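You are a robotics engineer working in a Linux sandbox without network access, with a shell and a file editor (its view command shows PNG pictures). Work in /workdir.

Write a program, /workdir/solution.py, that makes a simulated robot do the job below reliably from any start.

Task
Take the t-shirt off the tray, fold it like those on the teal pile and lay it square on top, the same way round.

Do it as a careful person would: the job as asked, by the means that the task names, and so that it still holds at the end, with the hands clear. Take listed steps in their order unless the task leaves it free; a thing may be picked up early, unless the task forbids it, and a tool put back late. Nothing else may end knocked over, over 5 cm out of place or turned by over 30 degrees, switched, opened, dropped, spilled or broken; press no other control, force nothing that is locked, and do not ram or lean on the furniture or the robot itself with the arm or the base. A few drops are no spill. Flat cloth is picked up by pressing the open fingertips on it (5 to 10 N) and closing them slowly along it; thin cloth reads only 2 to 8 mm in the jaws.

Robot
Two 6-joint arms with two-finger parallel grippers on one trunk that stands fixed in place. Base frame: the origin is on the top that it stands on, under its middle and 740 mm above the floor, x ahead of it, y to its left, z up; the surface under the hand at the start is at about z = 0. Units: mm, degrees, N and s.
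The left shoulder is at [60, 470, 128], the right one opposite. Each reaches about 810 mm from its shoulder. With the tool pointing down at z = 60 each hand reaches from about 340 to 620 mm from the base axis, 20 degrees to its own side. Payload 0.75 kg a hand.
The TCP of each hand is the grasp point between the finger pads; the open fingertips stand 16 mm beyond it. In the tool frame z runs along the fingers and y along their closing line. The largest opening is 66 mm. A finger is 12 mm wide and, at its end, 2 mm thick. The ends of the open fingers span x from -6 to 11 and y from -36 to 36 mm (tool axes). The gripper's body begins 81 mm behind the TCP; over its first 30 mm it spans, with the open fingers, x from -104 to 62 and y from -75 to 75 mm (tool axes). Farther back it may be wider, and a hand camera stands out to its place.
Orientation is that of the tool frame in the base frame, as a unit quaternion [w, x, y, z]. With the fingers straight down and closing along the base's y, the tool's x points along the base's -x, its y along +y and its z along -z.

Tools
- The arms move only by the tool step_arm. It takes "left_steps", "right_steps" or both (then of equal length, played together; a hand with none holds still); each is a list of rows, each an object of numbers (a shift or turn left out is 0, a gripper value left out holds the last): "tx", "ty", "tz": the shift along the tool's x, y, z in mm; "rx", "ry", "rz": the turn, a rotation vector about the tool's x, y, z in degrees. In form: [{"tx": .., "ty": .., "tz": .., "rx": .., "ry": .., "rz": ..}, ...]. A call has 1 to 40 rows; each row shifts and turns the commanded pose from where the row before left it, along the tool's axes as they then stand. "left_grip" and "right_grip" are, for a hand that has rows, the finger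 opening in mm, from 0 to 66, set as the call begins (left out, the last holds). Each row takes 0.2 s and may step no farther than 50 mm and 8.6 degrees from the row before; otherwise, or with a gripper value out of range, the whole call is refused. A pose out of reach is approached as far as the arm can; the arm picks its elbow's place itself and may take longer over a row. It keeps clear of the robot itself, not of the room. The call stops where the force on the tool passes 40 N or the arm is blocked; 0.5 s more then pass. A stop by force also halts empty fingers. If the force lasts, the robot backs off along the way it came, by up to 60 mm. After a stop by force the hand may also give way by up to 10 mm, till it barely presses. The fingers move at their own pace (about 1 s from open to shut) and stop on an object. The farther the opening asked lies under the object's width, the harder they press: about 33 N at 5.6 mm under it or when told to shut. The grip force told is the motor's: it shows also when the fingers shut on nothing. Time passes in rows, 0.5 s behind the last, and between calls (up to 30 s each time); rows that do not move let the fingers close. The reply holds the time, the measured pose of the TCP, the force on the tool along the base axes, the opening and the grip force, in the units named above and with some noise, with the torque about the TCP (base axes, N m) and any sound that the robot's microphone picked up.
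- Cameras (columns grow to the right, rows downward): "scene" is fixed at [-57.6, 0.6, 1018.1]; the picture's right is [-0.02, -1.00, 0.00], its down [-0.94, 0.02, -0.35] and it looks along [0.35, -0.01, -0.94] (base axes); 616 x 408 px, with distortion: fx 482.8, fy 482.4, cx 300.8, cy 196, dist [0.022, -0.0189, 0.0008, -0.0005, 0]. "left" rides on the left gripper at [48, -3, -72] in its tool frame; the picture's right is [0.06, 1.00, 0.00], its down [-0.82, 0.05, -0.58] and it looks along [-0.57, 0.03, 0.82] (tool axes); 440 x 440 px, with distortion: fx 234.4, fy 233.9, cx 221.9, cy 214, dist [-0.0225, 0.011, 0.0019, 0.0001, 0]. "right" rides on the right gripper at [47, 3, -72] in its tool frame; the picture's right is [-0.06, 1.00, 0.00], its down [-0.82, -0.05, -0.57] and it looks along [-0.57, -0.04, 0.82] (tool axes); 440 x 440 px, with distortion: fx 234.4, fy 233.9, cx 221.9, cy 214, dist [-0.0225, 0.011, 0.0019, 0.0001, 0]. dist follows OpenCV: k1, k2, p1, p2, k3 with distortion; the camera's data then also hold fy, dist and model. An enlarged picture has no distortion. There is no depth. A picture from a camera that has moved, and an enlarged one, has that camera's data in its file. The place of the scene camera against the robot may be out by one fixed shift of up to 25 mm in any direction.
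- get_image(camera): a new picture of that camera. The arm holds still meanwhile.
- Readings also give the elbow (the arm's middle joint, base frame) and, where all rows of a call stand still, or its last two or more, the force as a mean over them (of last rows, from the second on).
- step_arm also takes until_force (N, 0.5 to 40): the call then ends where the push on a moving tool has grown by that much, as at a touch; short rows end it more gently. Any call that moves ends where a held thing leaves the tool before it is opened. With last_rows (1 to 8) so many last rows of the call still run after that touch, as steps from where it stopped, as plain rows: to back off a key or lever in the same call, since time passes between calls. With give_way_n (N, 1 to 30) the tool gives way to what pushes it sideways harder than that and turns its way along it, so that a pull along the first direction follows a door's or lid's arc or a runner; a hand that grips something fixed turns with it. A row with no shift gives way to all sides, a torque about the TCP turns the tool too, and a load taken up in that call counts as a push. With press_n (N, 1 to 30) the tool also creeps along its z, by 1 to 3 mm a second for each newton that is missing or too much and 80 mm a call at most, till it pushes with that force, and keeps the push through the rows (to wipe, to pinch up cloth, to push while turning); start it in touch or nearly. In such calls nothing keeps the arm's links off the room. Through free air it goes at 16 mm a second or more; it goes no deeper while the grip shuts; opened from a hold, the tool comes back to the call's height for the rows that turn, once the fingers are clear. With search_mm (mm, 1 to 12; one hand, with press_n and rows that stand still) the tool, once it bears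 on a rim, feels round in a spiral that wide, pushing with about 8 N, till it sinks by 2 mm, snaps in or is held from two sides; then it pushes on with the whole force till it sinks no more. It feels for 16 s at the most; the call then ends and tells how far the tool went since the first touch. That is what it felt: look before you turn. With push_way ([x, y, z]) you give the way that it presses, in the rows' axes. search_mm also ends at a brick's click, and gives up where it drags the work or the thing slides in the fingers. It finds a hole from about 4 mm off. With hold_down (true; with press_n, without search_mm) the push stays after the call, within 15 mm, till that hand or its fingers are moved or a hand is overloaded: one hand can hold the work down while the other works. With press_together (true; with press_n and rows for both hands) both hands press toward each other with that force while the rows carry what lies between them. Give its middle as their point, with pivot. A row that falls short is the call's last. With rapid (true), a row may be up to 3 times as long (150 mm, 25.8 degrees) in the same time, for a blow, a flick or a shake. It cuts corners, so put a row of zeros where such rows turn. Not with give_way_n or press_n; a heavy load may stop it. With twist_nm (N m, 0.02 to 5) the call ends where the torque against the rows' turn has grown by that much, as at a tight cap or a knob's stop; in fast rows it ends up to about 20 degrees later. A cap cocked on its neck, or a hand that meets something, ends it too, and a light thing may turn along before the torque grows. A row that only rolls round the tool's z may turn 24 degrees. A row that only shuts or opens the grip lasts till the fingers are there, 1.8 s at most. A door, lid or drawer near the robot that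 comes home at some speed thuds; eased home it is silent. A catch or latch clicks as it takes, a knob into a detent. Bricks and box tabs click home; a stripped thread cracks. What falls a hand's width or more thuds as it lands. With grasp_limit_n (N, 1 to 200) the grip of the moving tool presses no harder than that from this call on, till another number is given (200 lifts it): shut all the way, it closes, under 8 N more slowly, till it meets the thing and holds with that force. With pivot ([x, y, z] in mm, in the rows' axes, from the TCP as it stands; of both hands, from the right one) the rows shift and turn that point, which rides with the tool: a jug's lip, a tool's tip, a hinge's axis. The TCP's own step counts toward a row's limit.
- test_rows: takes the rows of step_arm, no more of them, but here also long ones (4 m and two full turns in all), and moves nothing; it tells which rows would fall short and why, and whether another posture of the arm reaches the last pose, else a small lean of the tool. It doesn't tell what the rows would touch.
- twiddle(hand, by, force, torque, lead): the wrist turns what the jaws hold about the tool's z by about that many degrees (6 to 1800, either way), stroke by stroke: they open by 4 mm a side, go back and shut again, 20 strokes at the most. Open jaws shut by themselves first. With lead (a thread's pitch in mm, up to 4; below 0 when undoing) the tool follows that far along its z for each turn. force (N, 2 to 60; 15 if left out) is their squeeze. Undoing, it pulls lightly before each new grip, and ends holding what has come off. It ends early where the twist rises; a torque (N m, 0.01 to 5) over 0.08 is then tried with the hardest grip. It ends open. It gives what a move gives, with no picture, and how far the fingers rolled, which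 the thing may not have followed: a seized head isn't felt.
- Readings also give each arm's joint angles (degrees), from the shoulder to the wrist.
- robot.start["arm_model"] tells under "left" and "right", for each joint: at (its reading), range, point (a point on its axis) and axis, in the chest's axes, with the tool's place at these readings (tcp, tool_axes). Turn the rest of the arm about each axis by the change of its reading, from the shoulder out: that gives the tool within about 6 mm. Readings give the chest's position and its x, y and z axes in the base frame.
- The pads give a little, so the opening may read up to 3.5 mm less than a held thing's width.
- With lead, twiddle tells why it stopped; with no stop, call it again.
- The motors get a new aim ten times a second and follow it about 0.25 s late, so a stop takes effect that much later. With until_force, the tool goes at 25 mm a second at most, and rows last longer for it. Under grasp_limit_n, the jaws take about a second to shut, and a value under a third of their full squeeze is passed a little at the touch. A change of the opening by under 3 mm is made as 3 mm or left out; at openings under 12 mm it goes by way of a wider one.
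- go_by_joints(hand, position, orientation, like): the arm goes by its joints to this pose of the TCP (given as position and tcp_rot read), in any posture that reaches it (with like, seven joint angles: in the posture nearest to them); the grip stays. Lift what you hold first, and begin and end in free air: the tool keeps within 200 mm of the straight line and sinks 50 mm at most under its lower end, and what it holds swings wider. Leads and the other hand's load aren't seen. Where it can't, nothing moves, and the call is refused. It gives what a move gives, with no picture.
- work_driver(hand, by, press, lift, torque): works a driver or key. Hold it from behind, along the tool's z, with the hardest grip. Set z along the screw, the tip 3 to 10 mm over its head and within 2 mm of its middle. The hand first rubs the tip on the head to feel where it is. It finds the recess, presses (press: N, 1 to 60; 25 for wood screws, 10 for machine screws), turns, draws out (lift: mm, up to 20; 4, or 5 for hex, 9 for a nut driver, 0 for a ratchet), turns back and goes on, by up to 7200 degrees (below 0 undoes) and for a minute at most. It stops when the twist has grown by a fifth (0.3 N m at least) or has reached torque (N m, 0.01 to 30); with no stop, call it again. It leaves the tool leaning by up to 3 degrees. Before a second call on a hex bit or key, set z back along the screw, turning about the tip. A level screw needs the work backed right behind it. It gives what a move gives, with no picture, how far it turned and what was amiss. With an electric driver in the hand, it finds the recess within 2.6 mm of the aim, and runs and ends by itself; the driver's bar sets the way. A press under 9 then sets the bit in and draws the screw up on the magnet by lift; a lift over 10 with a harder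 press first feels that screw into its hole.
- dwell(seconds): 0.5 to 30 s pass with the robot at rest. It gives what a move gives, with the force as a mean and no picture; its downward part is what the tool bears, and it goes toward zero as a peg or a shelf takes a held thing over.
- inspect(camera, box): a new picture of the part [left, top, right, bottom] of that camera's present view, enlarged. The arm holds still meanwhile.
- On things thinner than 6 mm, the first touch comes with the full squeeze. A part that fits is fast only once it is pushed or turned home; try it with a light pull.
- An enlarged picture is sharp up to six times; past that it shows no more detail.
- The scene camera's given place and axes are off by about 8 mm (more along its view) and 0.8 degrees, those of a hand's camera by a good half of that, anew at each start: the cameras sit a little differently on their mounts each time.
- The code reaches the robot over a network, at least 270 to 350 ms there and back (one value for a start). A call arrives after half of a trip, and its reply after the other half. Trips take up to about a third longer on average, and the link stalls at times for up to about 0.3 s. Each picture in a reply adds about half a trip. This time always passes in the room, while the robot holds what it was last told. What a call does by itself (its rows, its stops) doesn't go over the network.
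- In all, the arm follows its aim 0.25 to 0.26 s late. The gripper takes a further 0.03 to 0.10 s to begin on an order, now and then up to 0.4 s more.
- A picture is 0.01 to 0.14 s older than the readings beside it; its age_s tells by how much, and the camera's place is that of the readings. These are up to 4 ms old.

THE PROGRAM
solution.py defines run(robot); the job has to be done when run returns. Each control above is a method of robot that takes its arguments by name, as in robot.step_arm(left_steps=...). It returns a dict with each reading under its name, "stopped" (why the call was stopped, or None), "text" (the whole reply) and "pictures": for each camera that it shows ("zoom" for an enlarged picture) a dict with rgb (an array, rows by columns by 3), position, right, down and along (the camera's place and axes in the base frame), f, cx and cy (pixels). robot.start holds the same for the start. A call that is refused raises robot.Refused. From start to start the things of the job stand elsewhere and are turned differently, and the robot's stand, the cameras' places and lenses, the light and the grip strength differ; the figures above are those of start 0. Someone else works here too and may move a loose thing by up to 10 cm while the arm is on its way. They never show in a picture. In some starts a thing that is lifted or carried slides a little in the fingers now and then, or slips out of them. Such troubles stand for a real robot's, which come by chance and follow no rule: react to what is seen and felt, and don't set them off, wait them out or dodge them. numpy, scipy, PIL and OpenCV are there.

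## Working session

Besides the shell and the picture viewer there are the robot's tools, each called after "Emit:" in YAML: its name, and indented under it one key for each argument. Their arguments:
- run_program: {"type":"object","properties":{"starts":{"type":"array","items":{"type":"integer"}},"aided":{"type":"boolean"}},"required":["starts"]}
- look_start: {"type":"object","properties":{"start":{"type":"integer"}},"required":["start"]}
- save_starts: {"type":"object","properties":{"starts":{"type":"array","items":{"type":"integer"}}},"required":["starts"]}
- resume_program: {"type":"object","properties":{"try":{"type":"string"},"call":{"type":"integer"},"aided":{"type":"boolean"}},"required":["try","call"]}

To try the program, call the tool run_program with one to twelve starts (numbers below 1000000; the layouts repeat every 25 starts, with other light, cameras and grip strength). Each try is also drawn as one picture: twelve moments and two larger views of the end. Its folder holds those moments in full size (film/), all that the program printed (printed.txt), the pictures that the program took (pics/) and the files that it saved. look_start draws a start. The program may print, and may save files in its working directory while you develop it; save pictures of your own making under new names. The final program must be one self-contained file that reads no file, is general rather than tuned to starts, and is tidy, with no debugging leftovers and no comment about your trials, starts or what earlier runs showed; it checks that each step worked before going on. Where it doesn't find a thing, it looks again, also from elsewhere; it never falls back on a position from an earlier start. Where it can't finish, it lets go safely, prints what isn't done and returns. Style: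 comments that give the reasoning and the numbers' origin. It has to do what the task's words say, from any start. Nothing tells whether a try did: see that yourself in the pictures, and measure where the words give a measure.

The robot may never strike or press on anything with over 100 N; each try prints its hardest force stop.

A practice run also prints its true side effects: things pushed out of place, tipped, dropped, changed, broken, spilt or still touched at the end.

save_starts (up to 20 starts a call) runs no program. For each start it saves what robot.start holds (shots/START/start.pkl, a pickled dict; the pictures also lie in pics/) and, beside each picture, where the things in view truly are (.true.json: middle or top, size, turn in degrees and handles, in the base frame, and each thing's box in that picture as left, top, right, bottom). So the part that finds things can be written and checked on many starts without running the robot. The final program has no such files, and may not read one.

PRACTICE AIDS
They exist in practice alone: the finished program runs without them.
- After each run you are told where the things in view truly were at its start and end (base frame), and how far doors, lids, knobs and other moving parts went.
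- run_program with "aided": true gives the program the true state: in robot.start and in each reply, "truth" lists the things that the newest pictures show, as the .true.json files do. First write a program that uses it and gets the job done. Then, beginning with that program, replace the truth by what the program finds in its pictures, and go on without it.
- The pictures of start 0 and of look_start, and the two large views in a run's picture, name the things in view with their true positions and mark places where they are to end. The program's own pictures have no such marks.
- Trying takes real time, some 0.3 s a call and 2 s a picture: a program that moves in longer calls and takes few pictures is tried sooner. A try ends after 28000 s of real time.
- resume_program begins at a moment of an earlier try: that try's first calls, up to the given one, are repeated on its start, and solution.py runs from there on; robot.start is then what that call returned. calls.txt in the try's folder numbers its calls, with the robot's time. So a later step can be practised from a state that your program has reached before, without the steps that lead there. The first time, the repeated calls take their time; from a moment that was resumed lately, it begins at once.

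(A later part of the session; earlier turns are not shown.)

View /workdir/v1.png

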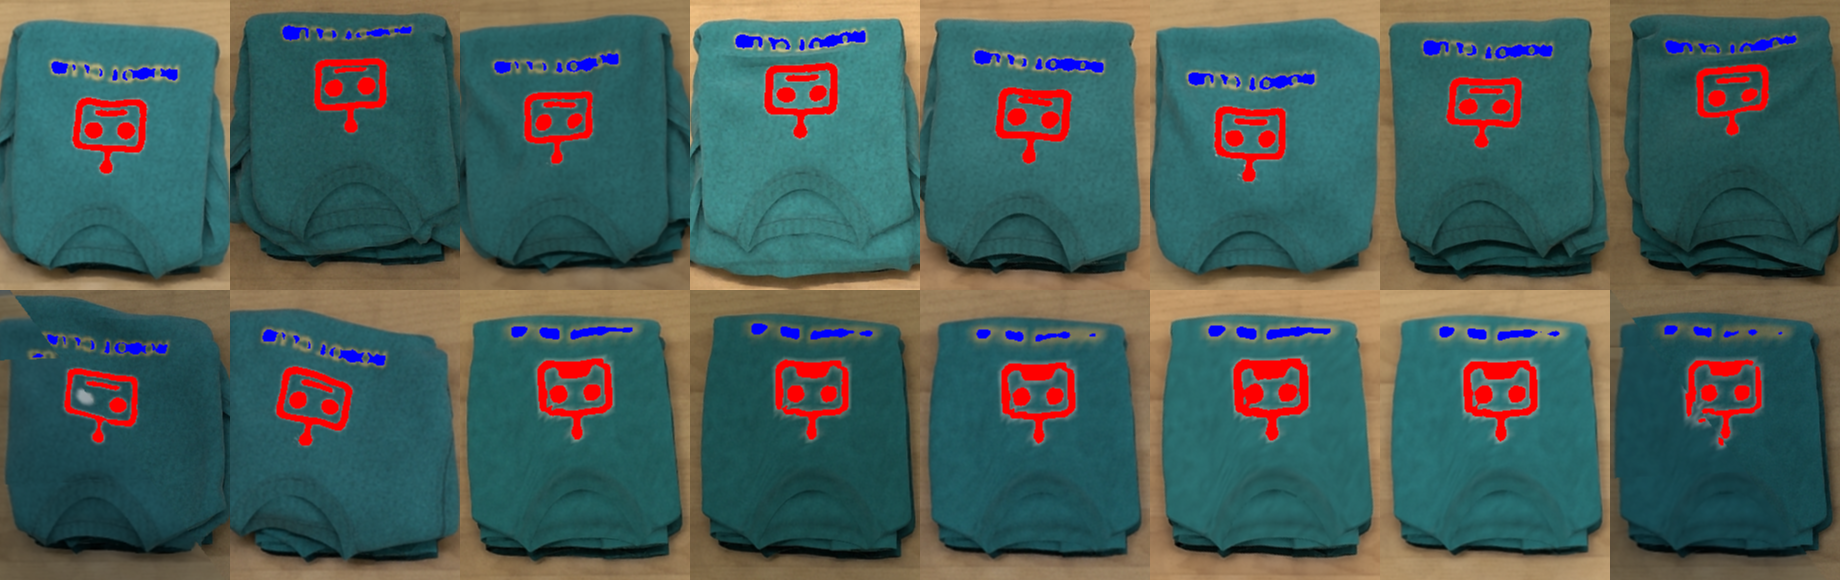

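```bash
cd /workdir; ls; ls dev; wc -l dev/base.py dev/shape.py dev/job.py; cat solution.py; cat dev/base.py
```

```text
dev
m0.png
m1.png
m2.png
montage.py
pics
runs
shots
solution.py
start0
v.png
v1.png
V.json
__pycache__
base.py
base_024.py
base_025.py
calposes.py
caltest.py
caltest2.py
col.py
core.py
crop.py
dbg.py
ev.sh
fix1.pkl
fix12.pkl
fix13.pkl
fix15.pkl
fix18.pkl
fix21.pkl
fix22.pkl
fix24.pkl
fix28.pkl
fix3.pkl
fix7.pkl
fix9.pkl
job.py
job_021.py
job_024.py
job_025.py
job_030.py
mock.py
pv.py
shape.py
sheet.py
t1.py
t2.py
t3.py
t4.py
t5.py
t6.py
t7.py
t8.py
  404 dev/base.py
  113 dev/shape.py
  578 dev/job.py
 1095 total
import os,sys,traceback,json,glob; sys.path.insert(0,'/workdir/dev')
import base,shape,job,dbg
from job import *
dbg.hook(base,shape,job)
def run(robot):
    try: go(robot)
    except Exception: dbg.note(traceback.format_exc()[-500:])
def go(robot):
    k=[2,4,5,6,8,9,10,11,15,21,25,82].index(dbg.start_no())
    V.update(lines=[(134,103),(138,108)][k%2],half=62,line=[254,260][k//2%2],held=24,tries=6,**{'from':[-35,-15][k//4%2]})
    j=Job(robot); dbg.note(V); j.calibrate(); j.find_pile()
    j.retry(3,j.unload_tray); j.retry(2,j.clear_tray); dbg.save(j,'tray')
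    j.fold(); dbg.save(j,'half')
    j.retry(2,j.fetch_pile); dbg.note('TP',[(t['centre'],t['yaw']) for t in j.truth if 'folded' in t['name']]); dbg.save(j,'pile')
    j.place(); j.judge()
    dbg.note('TS',[t for t in j.truth if t['name']=='teal t-shirt'],[(t['centre'],t['yaw']) for t in j.truth if 'folded' in t['name']]); dbg.save(j,'placed')
    j.retry(2,j.return_pile,66); dbg.save(j,'back')
    j.retry(2,j.return_tray)
import cv2
import numpy as np
from scipy import ndimage
from scipy.optimize import least_squares, minimize
from scipy.spatial.transform import Rotation

HANDS = ("left", "right")
SIDE = {"left": 1.0, "right": -1.0}
OTHER = {"left": "right", "right": "left"}
UP = np.array([0.0, 0.0, 1.0])
SHOULDER = {"left": np.array([60.0, 470.0, 128.0]), "right": np.array([60.0, -470.0, 128.0])}
UPPER_ARM, FOREARM, WRIST_TO_TCP = 306.0, 300.0, 200.0
TIP = np.array([2.5, 0.0, 16.0])


def note(*what):
    pass


def show(name, view, *marks, **more):
    pass


class Trouble(Exception):
    """A step did not work; the caller lets go, looks again and retries."""


def unit(v):
    v = np.asarray(v, float)
    return v / max(np.linalg.norm(v), 1e-9)


def dist(a, b):
    return float(np.linalg.norm(np.asarray(a, float) - b))


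def heading(v):
    return float(np.degrees(np.arctan2(v[1], v[0])))


def way(angle):
    return np.array([np.cos(np.radians(angle)), np.sin(np.radians(angle))])


def wrap(angle, period=360.0):
    return (angle + period / 2) % period - period / 2


def at(xy, z):
    return np.array([xy[0], xy[1], z], float)


def turn(vector):
    return Rotation.from_rotvec(vector).as_matrix()


def tool(yaw, tilt=0.0, forward=0.0):
    rot = turn(UP * np.radians(yaw)) @ turn([0, -np.radians(tilt), 0]) @ np.diag([-1.0, 1.0, -1.0])
    return turn([0, -np.radians(forward), 0]) @ rot


def bearing(hand, point):
    return heading(np.asarray(point, float)[:2] - SHOULDER[hand][:2])


def posture(hand, tcp, rot):
    wrist = tcp - WRIST_TO_TCP * rot[:, 2]
    span = wrist - SHOULDER[hand]
    stretch = np.linalg.norm(span)
    out = unit(span * [1, 1, 0])
    d = min(stretch, UPPER_ARM + FOREARM - 0.1)
    rise = np.arctan2(span[2], span @ out) + np.arccos((UPPER_ARM**2 + d * d - FOREARM**2) / (2 * UPPER_ARM * d))
    elbow = SHOULDER[hand] + UPPER_ARM * (np.cos(rise) * out + np.sin(rise) * UP)
    fore, across = unit(wrist - elbow), np.cross(UP, out)
    axes = [(SHOULDER[hand], UP), (SHOULDER[hand], across), (elbow, across),
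            (wrist, fore), (wrist, unit(np.cross(fore, rot[:, 2]))), (wrist, rot[:, 2])]
    return stretch, np.degrees(np.arccos(np.clip(fore @ rot[:, 2], -1, 1))), axes


def offset_pose(hand, tcp, rot, offsets):
    axes = posture(hand, tcp, rot)[2]
    shift = sum(o * np.cross(axis, tcp - point) for o, (point, axis) in zip(offsets, axes))
    return tcp + shift, turn(sum(o * axis for o, (_, axis) in zip(offsets, axes))) @ rot


def reaches(hand, tip, rot):
    stretch, bend, _ = posture(hand, tip - rot @ TIP, rot)
    return stretch < 588 and bend < 118


def leaned(hand, tip, rot):
    if reaches(hand, tip, rot):
        return rot
    axis = -np.cross(UP, unit((tip - SHOULDER[hand]) * [1, 1, 0]))
    for lean in np.arange(2.0, 100.0, 2.0):
        if reaches(hand, tip, turn(axis * np.radians(lean)) @ rot):
            lean = next(a for a in np.arange(lean - 1.75, lean + 0.1, 0.25)
                        if reaches(hand, tip, turn(axis * np.radians(a)) @ rot))
            return turn(axis * np.radians(lean)) @ rot
    raise Trouble(f"the {hand} hand can't reach {np.round(tip)}")


def pinch_pose(hand, xy, yaw, least_tilt=0.0, hover=70.0):
    """Level fingertips, closing across yaw (or as near to that as the reach allows)."""
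    out = bearing(hand, xy)
    off = wrap(yaw - out, 180)
    for share in np.linspace(1, 0, 11):
        for tilt in np.arange(least_tilt, 43, 3.0):
            rot = tool(out + off * share, tilt)
            if reaches(hand, at(xy, hover), rot):
                return rot
    return None


def project(cam, points):
    p = np.asarray(points, float) - cam["position"]
    depth = np.maximum(p @ cam["along"], 1.0)
    x, y = p @ cam["right"] / depth, p @ cam["down"] / depth
    if "dist" in cam:
        k1, k2, p1, p2, k3 = cam["dist"]
        r2 = np.minimum(x * x + y * y, 4.0)
        g = 1 + k1 * r2 + k2 * r2**2 + k3 * r2**3
        x, y = x * g + 2 * p1 * x * y + p2 * (r2 + 2 * x * x), y * g + p1 * (r2 + 2 * y * y) + 2 * p2 * x * y
    return np.stack([cam["f"] * x + cam["cx"], cam.get("fy", cam["f"]) * y + cam["cy"]], -1)


def shifted(cam, error):
    rot = turn(error[3:6])
    return dict(cam, position=cam["position"] + error[:3], **{k: rot @ cam[k] for k in ("right", "down", "along")})


def fingertip_pixel(cam, tcp, rot):
    image = cv2.GaussianBlur(cam["rgb"], (0, 0), 1.0).astype(float)
    high, low = image.max(2), image.min(2)
    dark = (high < 0.5 * np.percentile(high, 75)) & (high - low < 0.38 * high + 3)
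    dark = largest(ndimage.binary_opening(dark, np.ones((3, 3))))
    if dark.sum() < 500:
        return None
    pixels = np.argwhere(dark)[:, ::-1].astype(float)
    along = pixels @ unit(project(cam, tcp + 16 * rot[:, 2]) - project(cam, tcp - 20 * rot[:, 2]))
    return pixels[along > along.max() - 2].mean(0)


def largest(mask):
    labels, count = ndimage.label(mask)
    if count == 0:
        return mask
    return labels == 1 + np.argmax(np.bincount(labels.ravel())[1:])


class View:
    """Pictures redrawn from straight above on a level plane, one pixel a millimetre."""

    def __init__(self, cams, z, xs, ys):
        self.cams, self.x0, self.y0 = cams, xs[1], ys[1]
        self.x, self.y = np.meshgrid(np.arange(xs[1], xs[0], -1.0), np.arange(ys[1], ys[0], -1.0), indexing="ij")
        grid = np.stack([self.x, self.y, np.full_like(self.x, z)], -1)
        self.rgb = np.zeros(grid.shape, np.float32)
        self.seen = np.zeros(self.x.shape, bool)
        for cam in cams:
            uv = project(cam, grid).astype(np.float32)
            rows, cols = cam["rgb"].shape[:2]
            new = (uv[..., 0] > 1) & (uv[..., 0] < cols - 2) & (uv[..., 1] > 1) & (uv[..., 1] < rows - 2) & ~self.seen
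            self.rgb[new] = cv2.remap(cam["rgb"], uv[..., 0], uv[..., 1], cv2.INTER_LINEAR)[new] * cam.get("gain", 1)
            self.seen |= new
        self.classify()

    def classify(self):
        self.soft = cv2.GaussianBlur(self.rgb, (0, 0), 1.2) + 0.01
        r, g, b = np.moveaxis(self.soft, 2, 0)
        self.teal = (g > 1.25 * r) & (b > 1.15 * r) & self.seen

    def hidden_side(self):
        """The side on which cloth runs out of the pictures, if it does."""
        cut = self.y[self.teal & ndimage.binary_dilation(~self.seen, iterations=3)]
        if np.sum(cut > -120) > 30 or self.teal.sum() < 5000:
            return "left"
        return "right" if len(cut) > 30 else None

    def grain(self):
        """Fine pattern of the picture, with its contrast evened out."""
        def blur(image, sigma):
            return cv2.GaussianBlur(image * self.seen, (0, 0), sigma) / (cv2.GaussianBlur(self.seen * 1.0, (0, 0), sigma) + 1e-6)

        light = np.log(self.rgb[..., 0].astype(float) + 5)
        detail = blur(light, 2.5) - blur(light, 12)
        return self.seen * detail / np.sqrt(blur(detail**2, 25) + 1e-5)

    def xy(self, pixels):
        pixels = np.asarray(pixels, float)
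        return np.stack([self.x0 - pixels[..., 1], self.y0 - pixels[..., 0]], -1)

    def px(self, xy):
        xy = np.asarray(xy, float)
        return np.stack([self.y0 - xy[..., 1], self.x0 - xy[..., 0]], -1)

    def points(self, mask):
        return np.stack([self.x[mask], self.y[mask]], -1)

    def outline(self, mask):
        found = cv2.findContours(mask.astype(np.uint8), cv2.RETR_EXTERNAL, cv2.CHAIN_APPROX_NONE)[0]
        return self.xy(max(found, key=len)[:, 0])


def aligned(cam, scene):
    """A hand camera's picture, turned until the table in it falls on the table in the scene picture."""
    area = (-100, 660), (cam["position"][1] - 520, cam["position"][1] + 520)
    own, known = View([cam], 0, *area), View([scene], 0, *area)
    shared = ndimage.binary_erosion(own.seen & known.seen, iterations=8) & (known.x > 40) & (known.x < 535)
    if shared.sum() < 8000:
        return cam
    every = slice(None, None, shared.sum() // 3000)
    points = known.points(shared)[every]
    rays, target, grain = np.c_[points, np.zeros(len(points))] - cam["position"], known.grain()[shared][every], own.grain()

    def mismatch(degrees):
        back = rays @ turn(np.radians(degrees))
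        pixels = own.px(cam["position"][:2] - back[:, :2] * cam["position"][2] / back[:, 2:])
        return 0.002 * np.sum(np.square(degrees)) - np.mean(target * ndimage.map_coordinates(grain, pixels.T[::-1], order=1))

    steps = np.arange(-6, 6.1, 0.6)
    guess = np.array(min(((a, b, c) for a in steps for b in steps for c in steps[2:-2:2]), key=mismatch))
    fit = minimize(mismatch, guess, method="Nelder-Mead", options={"initial_simplex": guess + 0.4 * np.eye(4, 3), "xatol": 0.02})
    note("aligned", fit.x, round(-fit.fun, 2), shared.sum())
    gain = np.median(known.rgb[shared]) / np.median(own.rgb[shared])
    return dict(shifted(cam, np.r_[0, 0, 0, np.radians(fit.x)]) if fit.fun < -0.2 else cam, gain=gain)


class Rig:
    def __init__(self, robot):
        self.robot = robot
        self.now = robot.start
        self.scene = robot.start["pictures"]["scene"]
        self.scene_error = np.zeros(6)
        self.offsets = {h: np.zeros(6) for h in HANDS}
        self.aim, self.goal = {}, {}
        for hand in HANDS:
            self.adopt(hand)

    def call(self, name, **arguments):
        try:
            reply = getattr(self.robot, name)(**arguments)
        except self.robot.Refused as refusal:
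            raise Trouble(str(refusal)) from refusal
        if "left_position" in reply:
            self.now = reply
        return reply

    def read(self, hand):
        w, x, y, z = self.now[hand + "_tcp_rot"]
        return np.array(self.now[hand + "_position"], float), Rotation.from_quat([x, y, z, w]).as_matrix()

    def where(self, hand):
        tcp, rot = offset_pose(hand, *self.read(hand), self.offsets[hand])
        return tcp + rot @ TIP, rot

    def adopt(self, hand):
        self.aim[hand], self.goal[hand] = self.read(hand), self.where(hand)

    def tip(self, hand):
        return self.goal[hand][0].copy()

    def gap(self, hand):
        return self.now[hand + "_finger_gap"]

    def plan(self, legs, step):
        hands = [h for h in HANDS if any(h in leg for leg in legs)]
        last, paths = dict(self.goal), {h: [] for h in hands}
        for leg in legs:
            ends = {}
            for h in hands:
                tip, rot = leg.get(h, last[h])
                ends[h] = np.array(tip, float), last[h][1] if rot is None else rot

            def poses(share):
                found = {}
                for h in hands:
                    (p, rot), (q, end) = last[h], ends[h]
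                    tip = p + (q - p) * share
                    rot = leaned(h, tip, rot @ turn(Rotation.from_matrix(rot.T @ end).as_rotvec() * share))
                    found[h] = offset_pose(h, tip - rot @ TIP, rot, -self.offsets[h])
                return found

            def cost(a, b):
                return max(max(dist(a[h][0], b[h][0]) / leg.get("step", step),
                               Rotation.from_matrix(a[h][1].T @ b[h][1]).magnitude() / np.radians(7.5)) for h in hands)

            shares = np.linspace(0, 1, 21)
            samples = [poses(s) for s in shares]
            spent = np.cumsum([0] + [cost(a, b) + 1e-6 for a, b in zip(samples, samples[1:])])
            count = max(leg.get("rows", 1), int(np.ceil(spent[-1] - 1e-3)))
            for share in np.interp(np.linspace(0, spent[-1], count + 1)[1:], spent, shares):
                for h, pose in poses(share).items():
                    paths[h].append(pose)
            last.update(ends)
        return paths, last

    def move(self, *legs, grip=None, step=45.0, **options):
        legs = ({h: self.goal[h] for h in grip or ()} | legs[0],) + legs[1:] if legs else ({h: self.goal[h] for h in grip},)
        paths, ends = self.plan(legs, step)
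        rows = {h: [] for h in paths}
        aim = dict(self.aim)
        for poses in zip(*paths.values()):
            parts = max(int(np.ceil(max(dist(aim[h][0], p) / 49.5, Rotation.from_matrix(aim[h][1].T @ r).magnitude()
                                        / np.radians(8.5), 0.1))) for h, (p, r) in zip(paths, poses))
            for h, (p, r) in zip(paths, poses):
                here, rot = aim[h]
                spin = Rotation.from_matrix(rot.T @ r).as_rotvec() / parts
                for _ in range(parts):
                    values = np.r_[rot.T @ (p - here) / parts, np.degrees(spin)]
                    rows[h].append(dict(zip(("tx", "ty", "tz", "rx", "ry", "rz"), map(float, values))))
                    rot = rot @ turn(spin)
                aim[h] = p, r
        for first in range(0, len(next(iter(rows.values()))), 40):
            reply = self.call("step_arm", **{h + "_steps": r[first:first + 40] for h, r in rows.items()},
                              **{h + "_grip": float(g) for h, g in (grip or {}).items()}, **options)
            if reply["stopped"] or "out of reach" in reply["text"]:
                for h in paths:
                    self.adopt(h)
                raise Trouble(reply["stopped"] or "an arm fell short of its way")
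        self.aim, self.goal = aim, ends

    def park(self, hands=HANDS, **options):
        self.move({h: (at(self.tip(h), max(self.tip(h)[2], 130)), None) for h in hands},
                  {h: ([300, SIDE[h] * 540, 240], tool(0)) for h in hands}, **options)

    def zoom(self, points):
        uv = project(shifted(self.scene, self.scene_error), points)
        size = self.scene["rgb"].shape[1::-1]
        low, high = np.clip(uv.min(0), 0, size), np.clip(uv.max(0), 0, size)
        if (high - low).min() < 20:
            return None
        return self.call("inspect", camera="scene", box=[int(v) for v in (*low, *high)])["pictures"]["zoom"]

    def hand_picture(self, hand):
        cam = self.call("get_image", camera=hand)["pictures"][hand]
        tcp, rot = self.read(hand)
        clear = int(project(cam, tcp + rot @ TIP)[1]) - 24
        true_tcp, true_rot = offset_pose(hand, tcp, rot, self.offsets[hand])
        fix = true_rot @ rot.T
        return dict(cam, rgb=cam["rgb"][:clear], position=true_tcp + fix @ (cam["position"] - tcp),
                    **{k: fix @ cam[k] for k in ("right", "down", "along")})

    def lookout(self, hand, y):
        scene = shifted(self.call("get_image", camera="scene")["pictures"]["scene"], self.scene_error)
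        cams = []
        for x, tilt in ((170, 0), (215, 14), (290, 24)):
            self.move({hand: ([x, y, 325], tool(0, tilt))}, {"rows": 2}, grip={hand: 66})
            cams.append(aligned(self.hand_picture(hand), scene))
        self.park([hand])
        return cams

    def look(self, xs=(-20, 640), ys=(-400, 470), z=4.0, tiles=1, spare=HANDS):
        cuts = np.linspace(*ys, tiles + 1)
        cams = [self.zoom([[x, y, z] for x in xs for y in part]) for part in zip(cuts, cuts[1:])]
        view = View([shifted(cam, self.scene_error) for cam in cams if cam], z, xs, ys)
        hidden = view.hidden_side()
        if hidden in spare:
            view = View(view.cams + self.lookout(hidden, SIDE[hidden] * 210), z, xs, ys)
        elif spare and view.teal.sum() < 5000:
            view = View(view.cams + self.lookout(spare[0], SIDE[spare[0]] * 40), z, xs, ys)
        return view

    def in_view(self, point):
        uv = project(self.scene, point)
        return bool(np.all(uv > 22) and np.all(uv < np.array(self.scene["rgb"].shape[1::-1]) - 22))

    def calibrate(self):
        seen = []
        for i, h in enumerate(HANDS):
            for x, y, z, tilt, yaw in ((400, 300, 40, 45, 90), (330, 150, 40, 45, 100), (230, 180, 40, 45, 110), (430, 120, 90, 70, 90),
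                                       (440, 300, 100, 70, 90), (330, 250, 200, 70, 90)):
                spots = [np.array([x, SIDE[h] * v, z if h == "left" and v >= 120 else max(z, 150)]) for v in range(y, -60, -30)]
                spot = next(filter(self.in_view, spots), None)
                if spot is None:
                    continue
                self.move({h: (at(self.tip(h), max(self.tip(h)[2], spot[2])), None)},
                          {h: (spot, tool(-SIDE[h] * yaw, tilt))}, {"rows": 1}, grip={h: 0})
                tcp, rot = self.read(h)
                tip = tcp + rot @ TIP
                cam = self.zoom([tip + [a, b, 0] for a in (-60, 60) for b in (-60, 60)])
                pixel = fingertip_pixel(cam, tcp, rot) if cam else None
                if pixel is not None:
                    lever = np.array([np.cross(axis, tip - point) for point, axis in posture(h, tcp, rot)[2]]).T
                    seen.append((i, cam, tip, lever, pixel))
            self.park([h], grip={h: 50})

        def misses(e):
            return np.array([(project(shifted(cam, e), tip + lever @ e[6 + 6 * i:12 + 6 * i]) - pixel)
                             * dist(tip, cam["position"]) / cam["f"] for i, cam, tip, lever, pixel in seen])

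        spread = np.r_[[15.0] * 3, np.radians([0.6] * 3 + [0.5, 0.5, 0.5, 2, 2, 2] * 2)]
        while True:
            if len(seen) < 5:
                raise Trouble("the scene camera does not see the fingertips")
            fit = least_squares(lambda e: np.r_[misses(e).ravel(), e / spread], np.zeros(18), x_scale=spread, loss="soft_l1", f_scale=2.0)
            left_over = np.hypot(*misses(fit.x).T)
            if left_over.max() < 4:
                break
            del seen[np.argmax(left_over)]
        self.scene_error, self.offsets = fit.x[:6], {"left": fit.x[6:12], "right": fit.x[12:]}
        note("calibration", np.hypot(*misses(fit.x).T).round(1))
        for h in HANDS:
            self.goal[h] = self.where(h)
```

```bash
cd /workdir; cat dev/shape.py; cat dev/dbg.py; cat dev/t6.py
```

```text
from base import *
from scipy.spatial import cKDTree

LENGTH, HALF = 503.0, 175.0
HALF_OUTLINE = [(13, 0, "collar"), (11, 30, "collar"), (0, 58, "collar"), (14, 77, "shoulder"), (53, 175, "sleeve"), (112, 268, "sleeve"),
                (215, 207, "sleeve"), (206, 180, "armpit"), (270, 179, "waist"), (LENGTH - 130, 176, "hip"), (LENGTH, 174, "hem"), (LENGTH, 0, None)]


def pattern():
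    rows = []
    for (u0, v0, name), (u1, v1, _) in zip(HALF_OUTLINE, HALF_OUTLINE[1:]):
        a, b = np.array([u0, v0]), np.array([u1, v1])
        count = round(dist(a, b) / 8)
        du, dv = unit(b - a)
        for share in (np.arange(count) + 0.5) / count:
            for side in (1, -1):
                rows.append(((a + (b - a) * share) * [1, side], np.array([-dv, du * side]), name, side))
    return [np.array(column) for column in zip(*rows)]


POINTS, NORMALS, PARTS, SIDES = pattern()


class Frame:
    def __init__(self, origin, angle):
        self.origin, self.angle = np.asarray(origin, float), angle
        self.axes = np.array([way(angle), way(angle + 90)])

    def xy(self, *uv):
        return self.origin + np.asarray(uv if len(uv) == 2 else uv[0], float) @ self.axes

    def uv(self, xy):
        return (np.asarray(xy, float) - self.origin) @ self.axes.T


def stray(uv, margin):
    """Share of an outline that lies beside or beyond the hem end of the pattern."""
    u, v = uv[..., 0], np.abs(uv[..., 1])
    return np.mean((u > LENGTH + margin) | (u > LENGTH - 150) & (v > HALF + margin), -1)


class Outline:
    def __init__(self, view, mask):
        raw = view.outline(mask)
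        self.points = ndimage.gaussian_filter1d(raw, 2, axis=0, mode="wrap")
        tangent = ndimage.gaussian_filter1d(raw, 4, axis=0, order=1, mode="wrap")
        normals = tangent[:, ::-1] * [1, -1] / np.maximum(np.linalg.norm(tangent, axis=1, keepdims=True), 1e-6)
        self.normals = normals * np.sign(np.sum(normals * (raw - raw.mean(0))))
        self.tree = cKDTree(self.points)

    def hem_corner(self, leg=155):
        """Outward direction and place of a square corner whose straight legs are too long for a sleeve's."""
        length = np.r_[0, np.cumsum(np.linalg.norm(np.diff(self.points, axis=0), axis=1))]
        here = np.arange(0, length[-1], 3.0)
        offsets = np.linspace(15, leg, 15)
        index = np.searchsorted(length, (here[:, None, None] + np.array([offsets, -offsets])) % length[-1])
        legs, corner = self.points[index] @ [1, 1j], np.searchsorted(length, here)
        chords = legs[..., -1] - legs[..., 0]
        chords /= np.maximum(np.abs(chords), 1e-6)
        bow = np.abs(((legs - legs[..., :1]) / (chords[..., None] + 1e-9)).imag).max((1, 2))
        skew = np.abs(90 - np.abs(np.angle(chords[:, 0] * chords[:, 1].conj(), deg=True)))
        outward = -np.c_[chords.sum(1).real, chords.sum(1).imag]
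        good = (bow < 9) & (skew < 22) & (np.sum(outward * self.normals[corner], 1) > 0) & (outward[:, 0] > 0.3)
        if not good.any():
            return None
        best = np.argmin(np.where(good, bow, np.inf))
        note("corner", bow[best].round(1), skew[best].round(1))
        return self.points[corner[best]], unit(outward[best])

    def agreement(self, points, normals, width):
        gaps, nearest = self.tree.query(points, distance_upper_bound=3 * width)
        nearest = np.minimum(nearest, len(self.points) - 1)
        facing = np.sum(normals * self.normals[nearest], -1)
        return np.exp(-0.5 * (gaps / width) ** 2) * np.clip((facing - 0.8) / 0.15, 0, 1), nearest

    def fit(self, parts, width=8.0, side=None):
        chosen = np.isin(PARTS, parts) & ((SIDES == side) | (side is None))
        points, normals = POINTS[chosen], NORMALS[chosen]
        z, n = points @ [1, 1j], normals @ [1, 1j]
        anchors = np.linspace(0, len(z) - 1, 14).astype(int)
        spin = (self.normals[::4] @ [1, 1j])[:, None] / n[anchors]
        shift = ((self.points[::4] @ [1, 1j])[:, None] - spin * z[anchors]).ravel()
        spin = spin.ravel()

        def plane(c):
            return np.stack([c.real, c.imag], -1)

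        some = slice(None, None, 3)
        scores = self.agreement(plane(spin[:, None] * z[some] + shift[:, None]), plane(spin[:, None] * n[some]), 1.5 * width)[0].mean(1)
        scores -= (side is None) * 3 * stray(plane(((self.points[::12] @ [1, 1j]) - shift[:, None]) / spin[:, None]), 25)
        best = None
        for k in np.argsort(-scores)[:40]:
            frame = Frame(plane(shift[k]), np.degrees(np.angle(spin[k])))
            for w in width * np.array([2, 2, 1.5, 1.5, 1, 1, 1]):
                placed = frame.xy(points)
                weight, nearest = self.agreement(placed, normals @ frame.axes, w)
                across, arm = self.normals[nearest], placed - placed.mean(0)
                rows = np.c_[across, (arm[:, 0] * across[:, 1] - arm[:, 1] * across[:, 0]) / 100]
                miss = np.sum((self.points[nearest] - placed) * across, 1)
                step = np.linalg.solve(rows.T @ (rows * weight[:, None]) + 0.2 * np.eye(3), rows.T @ (miss * weight))
                centre = placed.mean(0)
                frame = Frame(centre + step[:2] + turn(UP * step[2] / 100)[:2, :2] @ (frame.origin - centre),
                              frame.angle + np.degrees(step[2] / 100))
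            frame.side = side
            frame.score = (self.agreement(frame.xy(points), normals @ frame.axes, width)[0].mean()
                           - (side is None) * 3 * stray(frame.uv(self.points), 15))
            if best is None or frame.score > best.score:
                best = frame
        return best


SLEEVE = ("shoulder", "sleeve", "armpit")
BOTTOM = ("hip", "hem")
"""development hooks: logging, drawings, checkpoints"""
import os,time,pickle,glob,numpy as np,cv2
T0=time.time(); CUR=[None]
np.set_printoptions(precision=1,suppress=True,linewidth=200)
def start_no(): return int(os.getcwd().split('start')[-1].split('_')[0])
def note(*a):
    r=CUR[0]
    with open('log.txt','a') as f: print(f"[{r.n} {r.now['clock']:.0f}s {time.time()-T0:.0f}r]" if r else '',*a,file=f)
def show(name,view,*marks,lines=(),mask=None):
    os.makedirs('dbg',exist_ok=True); r=CUR[0]; stem=f'dbg/{r.n:03d}_{name}'
    im=view.rgb*(110/max(np.median(view.rgb[view.seen]),1e-3)); im=np.clip(im,0,255).astype(np.uint8).copy()
    pickle.dump(dict(rgb=np.clip(view.rgb*(1 if view.rgb.max()>20 else 100),0,255).astype(np.uint8),x0=view.x0,y0=view.y0,truth=r.truth,tips={h:r.tip(h) for h in r.goal},scale=1 if view.rgb.max()>20 else 100),open(stem+'.pkl','wb'))
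    P=lambda p:tuple(int(v) for v in view.px(np.asarray(p,float)[:2]))
    for a in range(-100,700,100):
        for b in range(-600,900,100): cv2.drawMarker(im,P([a,b]),(255,255,255) if b else (0,0,0),0,6)
    if mask is not None: cv2.drawContours(im,cv2.findContours(mask.astype(np.uint8),cv2.RETR_EXTERNAL,1)[0],-1,(255,0,255),1)
    for l in lines: cv2.polylines(im,[np.int32(view.px(np.asarray(l)[:,:2]).round())],True,(255,255,0),1)
    for m in marks: cv2.circle(im,P(m),7,(255,0,0),2)
    for t in r.truth or []:
        if t['name']=='teal t-shirt':
            for s,p in zip('HHSSN',t['own_corners']+[t['neck']]):
                if p[2]<70: cv2.putText(im,s,(P(p)[0]-6,P(p)[1]+6),0,.6,(255,255,255),2)
    cv2.imwrite(stem+'.png',im[:,:,::-1])
def hook(*mods):
    for m in mods: m.note=note; m.show=show
    Rig=mods[0].Rig; old=Rig.call; init=Rig.__init__
    def __init__(s,robot):
        s.n=0; s.truth=robot.start.get('truth'); CUR[0]=s; init(s,robot)
    def call(s,name,**k):
        r=old(s,name,**k); s.n+=1
        if r.get('truth'): s.truth=r['truth']
        if name=='step_arm':
            x=[l for l in r['text'].split('\n') if not l.startswith(('left_','right_','chest','clock')) and 'joints allow' not in l]
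            note('  ',*[f"{h[0]} {s.where(h)[0]} F{np.array(r[h+'_contact_force'])} g{r[h+'_finger_gap']}/{r[h+'_finger_force']:.0f}" for h in ('left','right') if h+'_steps' in k],*x)
        return r
    Rig.__init__=__init__; Rig.call=call
def save(s,name):
    d={k:v for k,v in s.__dict__.items() if k!='robot'}; pickle.dump(d,open(f'st_{s.n}.pkl','wb')); note('CK',name,'call',s.n,truth(s))
def restore(cls,robot,path):
    s=cls.__new__(cls); s.__dict__.update(pickle.load(open(path,'rb'))); s.robot=robot; CUR[0]=s
    if 'left_position' in robot.start: s.now=robot.start
    return s
def truth(s):
    t=[t for t in s.truth or [] if t['name']=='teal t-shirt']
    return str({k:t[0].get(k) for k in ('own_corners','neck','lies_open','top_z')}).replace('.0','') if t else ''
from mock import *
import os; os.chdir('/tmp/mock_start21'); open('log.txt','w')
import job,shape,dbg; from job import *
dbg.hook(base,shape,job)
base.fingertip_pixel=lambda cam,tcp,rot: project(cam,tcp+rot@TIP)
V.update(lift=620,wanted=(103,98),half=16,taut=5,line=256,scoop=(35,46,8),held=24,tries=6,**{'from':-40})
D='/workdir/runs/024_start21/dbg/'
m=Mock(int(sys.argv[1])); j=Job(m); j.calibrate()
def scene(*p,pile=(10,420)):
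    m.clear(); m.put(D+'135_pile.pkl',pile); [m.put(x) for x in p]
scene(D+'025_heap.pkl'); j.find_pile(); j.lift_heap(25)
scene(D+'042_state.pkl'); m.tray(265,-170); j.clear_tray()
def once(done):
    view,mask=j.find_shirt(); print(j.spread_out(view,mask,measure_laid(view.points(mask)) if done else None,printed(view,mask).sum()>500,done))
scene(D+'042_state.pkl'); once([])
scene('/workdir/runs/025_start21/dbg/082_diag.pkl'); print(j.shake_out(([300,100],0)))
scene('/workdir/runs/024_start7/dbg/080_diag.pkl'); print(j.shake_out(([300,100],0)))
scene(D+'055_diag.pkl'); print(j.shake_out(([300,100],0)))
scene(D+'067_state.pkl'); once([])
scene(D+'078_state.pkl'); once(['hem'])
fs,hv=j.fold_side,j.halve
def a(*x):
    fs(*x)
    if x[0]=='right': scene(); m.put(D+'119_side.pkl',(0,30))
def b(*x): hv(*x); scene(); m.put(D+'128_packet.pkl',(0,30))
j.fold_side,j.halve=a,b
j.flatten=lambda: measure_laid((lambda v,m:v.points(m))(*j.find_shirt()))
j.fold()
pp=j.push_pile
def c(g): pp(g); scene(pile=(10,int(g.origin[1]-162))); m.put(D+'128_packet.pkl',(0,30)) if g.origin[1]<400 else 0
j.push_pile=c
j.fetch_pile(); j.place(); m.clear(); m.put(D+'147_placed.pkl',(10,30)); j.judge(); co=j.carry_off; j.carry_off=lambda *a:(co(*a),m.put(D+'025_heap.pkl')); j.clear_pile(); j.retry(1,j.return_pile,66)
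m.tray(265,-170); j.return_tray()
```

```bash
cd /workdir; sed -n 1,300p dev/job.py
```

```text
from shape import *

V = {}
MIDDLE = -55.0
PILE_LENGTH, PILE_WIDTH, PILE_TOP = 244.0, 215.0, 41.0
TRAY_ASIDE = Frame([365, -490], 0)


def pair(x, y, z, half, tilt=25.0, forward=0.0, yaw=90.0, **more):
    return {h: ([x, y + SIDE[h] * half, z], tool(-SIDE[h] * yaw, tilt, forward)) for h in HANDS} | more


def spread(x, z, half=240.0, forward=0.0):
    return pair(x, 0, z, half, 0, forward, 65)


def free_of_pole(hand, xy):
    own_side = SIDE[hand] * xy[1]
    return np.array([np.clip(xy[0], 98 if own_side < -20 else 88 if own_side < 130 else 50, 512), xy[1]])


def rectangle(view, mask):
    box = view.xy(cv2.boxPoints(cv2.minAreaRect(view.px(view.outline(mask)).astype(np.float32))))
    a, b = sorted((box[1] - box[0], box[2] - box[1]), key=lambda edge: abs(edge[1]))
    frame = Frame(box.mean(0), wrap(heading(a), 180))
    frame.size, frame.box = np.linalg.norm([a, b], axis=1), box
    return frame


def solid(mask):
    mask = ndimage.binary_fill_holes(largest(ndimage.binary_closing(ndimage.binary_opening(mask, np.ones((3, 3))), np.ones((5, 5)))))
    if mask.sum() < 3000:
        raise Trouble("no teal cloth in sight")
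    return mask


def footprint(cams, top, beyond):
    area = (90, 560), (beyond, 840)
    high, low = View(cams, top - 8, *area), View(cams, 8, *area)
    mask = solid(high.teal & low.teal)
    found = rectangle(high, mask)
    found.points = high.outline(mask)
    show("footprint", high, lines=[found.box], mask=mask)
    note("footprint", found.origin, round(found.angle, 1), found.size)
    return found


def printed(view, mask):
    inner = ndimage.binary_erosion(mask, iterations=8)
    return inner & (view.soft[..., 0] > 0.8 * view.soft[..., 1]) & (view.soft[..., 0] > 1.8 * np.median(view.soft[mask][:, 0]))


def inside(view, mask, point, margin):
    depth = ndimage.distance_transform_edt(mask)
    points = view.points(depth >= min(margin, depth.max()))
    return points[np.argmin(np.linalg.norm(points - point, axis=1))]


def far_end(view, mask, direction):
    points = view.points(mask)
    along = points @ direction
    end = points[along > along.max() - 4]
    end = end[np.argmin(np.linalg.norm(end - end.mean(0), axis=1))]
    inward = unit(points[np.linalg.norm(points - end, axis=1) < 45].mean(0) - end)
    return end + 16 * inward, heading(inward)


def extent(uv, axis, where, band=8):
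    """Least and greatest value along one axis, in a band across the other."""
    values = uv[np.abs(uv[:, 1 - axis] - where) < band, axis]
    if not len(values):
        raise Trouble("the shirt is not where it should lie")
    return np.array([values.min(), values.max()])


def measure_laid(points):
    """Frame of a shirt that lies with its collar away from the robot, with the measures that tell how flat it is."""
    xs = np.arange(140, 331, 10)
    slope, y = np.polyfit(xs, [extent(points, 1, x, 2).mean() for x in xs], 1)
    shirt = Frame([560, y + slope * 560], heading([-1, -slope]))
    uv = shirt.uv(points)
    shoulders = [np.mean([extent(uv, 0, s * v, 2)[0] - np.interp(v, [77, 175], [14, 53]) for v in (100, 120, 140)]) for s in (1, -1)]
    shirt = Frame(shirt.xy(np.mean(shoulders), 0), shirt.angle)
    uv = shirt.uv(points)
    shirt.hem = np.array([extent(uv, 0, v)[1] for v in (-140, 0, 140)])
    shirt.width = min(np.ptp(extent(uv, 1, u)) for u in (250, 300, 350, 400, 440))
    shirt.sleeve = min(extent(uv, 1, 115, 55) * [-1, 1])
    shirt.skew = abs(shoulders[0] - shoulders[1])
    note("laid", shirt.origin, round(shirt.angle, 1), shirt.hem, round(shirt.width), round(shirt.sleeve), round(shirt.skew))
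    return shirt


def ready_to_fold(shirt, slack):
    in_place = abs(wrap(shirt.angle - 180)) < 5 and abs(shirt.origin[0] - 557) < 18 and abs(shirt.origin[1] - MIDDLE) < 35
    return (in_place and shirt.hem.min() > 465 - slack and np.ptp(shirt.hem) < 16 + slack
            and shirt.width > 338 - slack and shirt.sleeve > 205 - slack and shirt.skew < 12 + slack)


def find_print(view, frame):
    """Points of the logo and of the line of lettering beyond it, in the given frame."""
    ink = printed(view, solid(view.teal))
    head = largest(ndimage.binary_dilation(ink, iterations=3) & (view.soft[..., 2] > 0.7 * view.soft[..., 0]))
    if np.sum(ink & head) < 1000:
        raise Trouble("the print does not show")
    uv = frame.uv(view.points(ink))
    near = np.abs(uv - frame.uv(view.points(ink & head)).mean(0)) < [55, 48]
    yellow = view.soft[ink][:, 2] < 0.7 * view.soft[ink][:, 0]
    return frame.uv(view.points(ink & head)), uv[yellow]


class Job(Rig):
    pile = pile_home = tray = tray_home = None
    pile_out = unsettled = False

    def cloth(self, view):
        uv = np.abs(self.pile.uv(np.stack([view.x, view.y], -1)))
        return solid(view.teal & ((uv[..., 0] > PILE_LENGTH / 2 + 40) | (uv[..., 1] > PILE_WIDTH / 2 + 15)))

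    def press(self, hands, force, shift=None, rows=6, toward=None, **more):
        if toward is not None:
            more["push_way"] = (self.aim[hands[0]][1].T @ toward).tolist()
        self.move({h: (self.tip(h) + (0 if shift is None else at(shift, 0)), None) for h in hands} | {"rows": rows}, press_n=force, **more)

    def touch(self, hands, force, **more):
        for rows in (8, 5, 5, 5, 5, 5):
            before = {h: self.read(h)[0] for h in hands}
            self.press(hands, force, rows=rows, **more)
            if all(dist(self.read(h)[0], before[h]) < 5 or self.now[h + "_contact_force"][2] > 7 for h in hands):
                return

    def shut(self, hands, force):
        self.press(hands, force, grip={h: 0 for h in hands})
        for h in hands:
            self.adopt(h)
        self.check(hands)

    def holds(self, hand):
        return 0.7 < self.gap(hand) < 24

    def check(self, hands=HANDS):
        if not all(map(self.holds, hands)):
            raise Trouble("nothing in the fingers")

    def approach(self, poses, opening, floor=0.0, hover=75.0):
        self.move({h: (at(self.tip(h), max(self.tip(h)[2], hover)), None) for h in poses},
                  {h: (at(xy, hover), rot) for h, (xy, rot) in poses.items()},
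                  {h: (at(xy, floor + 16) - 8 * rot[:, 2] * [1, 1, 0], rot) for h, (xy, rot) in poses.items()} | {"step": 20},
                  grip={h: opening for h in poses})

    def pinch(self, spots, opening=44, floor=0.0, tilt=0.0, hover=75.0):
        poses = {h: (free_of_pole(h, xy), pinch_pose(h, xy, yaw, tilt)) for h, (xy, yaw) in spots.items()}
        if any(rot is None for _, rot in poses.values()):
            raise Trouble("the cloth is out of reach")
        self.approach(poses, opening, floor, hover)
        self.touch(list(spots), 5)
        self.shut(list(spots), 5)

    def release(self, hands=HANDS, opening=40):
        self.move({"rows": 2}, grip={h: opening for h in hands})

    def clear_hands(self):
        holding = [h for h in HANDS if self.holds(h)]
        empty = [h for h in HANDS if h not in holding]
        if empty:
            self.release(empty)
            self.park(empty)
        if not holding:
            return
        z = max(self.tip(h)[2] for h in holding)
        if z > 90 and len(holding) == 2:
            half = np.clip(dist(self.tip("left"), self.tip("right")) / 2 - 15, 75, 200)
            self.move(pair(400, MIDDLE, z, half), pair(200, MIDDLE, 70, half))
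        elif z > 90:
            self.drop(*holding, z)
        self.release(holding)
        self.park(holding)

    def drop(self, hand, z):
        y = -110 if self.pile_out else 90
        rot = tool(-SIDE[hand] * 50)
        self.move({hand: (at(self.tip(hand), max(z, 420)), None)}, {hand: ([420, y, 380], rot)}, {hand: ([420, y, 300], rot)},
                  {hand: ([150, y if self.pile_out else y + 70, 60], rot)})

    def retry(self, tries, step, *arguments):
        for attempt in range(tries):
            try:
                if self.unsettled:
                    self.clear_hands()
                    self.unsettled = False
                self.attempt = attempt
                return step(*arguments)
            except Trouble as trouble:
                note("TROUBLE", step.__name__, trouble)
                self.unsettled = True
                if attempt == tries - 1:
                    raise

    def find_tray(self):
        view = self.look((20, 560), (-560, 160), z=20, spare=())
        r, g, b = np.moveaxis(view.soft, 2, 0)
        wood = np.median(view.soft[(r > 1.25 * b) & view.seen], 0)
        grey = (b / r > 1.22 * wood[2] / wood[0]) & (b > 0.9 * wood[2]) & view.seen & ~view.teal
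        mask = largest(ndimage.binary_opening(ndimage.binary_fill_holes(grey) & (view.x < 515), np.ones((9, 9))))
        if mask.sum() < 60000:
            raise Trouble("the tray is not in sight")
        self.tray = rectangle(view, mask)
        show("tray", view, lines=[self.tray.box])
        note("tray", self.tray.origin, round(self.tray.angle, 1), self.tray.size)
        if np.all(np.abs(self.tray.uv(view.points(view.teal))) < self.tray.size / 2, 1).sum() > 4000:
            raise Trouble("the shirt is still on the tray")

    def slide_tray(self, goal):
        def rim(frame, z):
            return at(frame.xy(0, 3 - self.tray_home.size[1] / 2), z), tool(frame.angle)

        start = self.tray
        self.move({"right": rim(start, 90)}, {"right": rim(start, 12), "step": 25}, grip={"right": 40})
        try:
            self.move(grip={"right": 0})
            self.check(["right"])
            corner = [Frame([TRAY_ASIDE.origin[0], self.tray_home.origin[1] - 40], 0)] if TRAY_ASIDE in (start, goal) else []
            self.move(*[{"right": rim(stop, 15)} for stop in corner + [goal]], step=30)
            self.tray = goal
        finally:
            self.move(grip={"right": 30})
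            self.park(["right"])

    def clear_tray(self):
        self.find_tray()
        self.tray_home = self.tray_home or self.tray
        self.slide_tray(TRAY_ASIDE)

    def return_tray(self):
        if self.tray is TRAY_ASIDE:
            self.slide_tray(self.tray_home)
        self.find_tray()
        if dist(self.tray.origin, self.tray_home.origin) > 20 or abs(self.tray.angle - self.tray_home.angle) > 8:
            self.slide_tray(self.tray_home)
            raise Trouble("the tray is not back in its place")

    def unload_tray(self):
        self.lift_heap(25)
        self.find_tray()

    def lift_heap(self, floor):
        view = self.look()
        mask = self.cloth(view)
        centre = inside(view, mask, view.points(mask).mean(0) - [15, 0], 25)
        show("heap", view, centre)
        self.carry_off(centre, floor)

    def carry_off(self, spot, floor):
        hand = "left" if spot[1] > 100 else "right"
        self.pinch({hand: (spot, -SIDE[hand] * 50)}, opening=60, floor=floor, hover=130)
        self.drop(hand, 0)
        self.check([hand])
        self.release([hand], 50)
        self.park([hand])

    def shake_out(self, spot):
        self.pinch({"left": spot})
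        rot = tool(-50)
        y = 130 if self.in_view([320, 200, 0]) else 50
        self.move({"left": (at(self.tip("left"), 150), None)}, {"left": ([320, y, 560], rot)}, {"rows": 2},
                  {"left": ([320, y - 30, 515], rot)}, {"left": ([320, y + 70, 405], rot)}, {"left": ([320, y + 270, 205], rot)})
        self.check(["left"])
        view = self.look(spare=["right"])
        spot = far_end(view, self.cloth(view), way(-90))
        show("line", view, spot[0])
        self.pinch({"right": spot})
        for _ in range(3):
            self.raise_hands()
            self.move(spread(420, 400), spread(430, 360), spread(170, 100, forward=20), pair(150, 0, 34, 240, 0, 35))
            self.check()
            held = {h: self.tip(h)[:2] for h in HANDS}
            view = self.look(spare=())
            if view.hidden_side() == "left":
                self.release(["left"], 50)
                view = self.look(spare=["left"])
            mask = self.cloth(view)
            hand, spot, grip = self.next_grip(view, mask, held)
            note("diag", hand, grip)
            show("diag", view, *([spot[0]] if spot else []))
            if hand is None:
                break
            self.release([hand], 50)
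            self.pinch({h: (inside(view, mask, held[h], 12), 90) for h in HANDS if not self.holds(h)} | {hand: spot})
            if grip == "hem":
                return self.hang_by_hem(155)
            if grip == "sleeves":
                return self.hang_by_sleeves(240)
        self.release()
        self.park()
        return "shaken"

    def next_grip(self, view, mask, held):
        outline = Outline(view, mask)
        hem, corner = outline.fit(BOTTOM), outline.hem_corner()
        sleeve = max((outline.fit(SLEEVE, side=s) for s in (1, -1)), key=lambda frame: frame.score)
        note("grip?", round(hem.score, 2), round(sleeve.score, 2), corner is not None)
```

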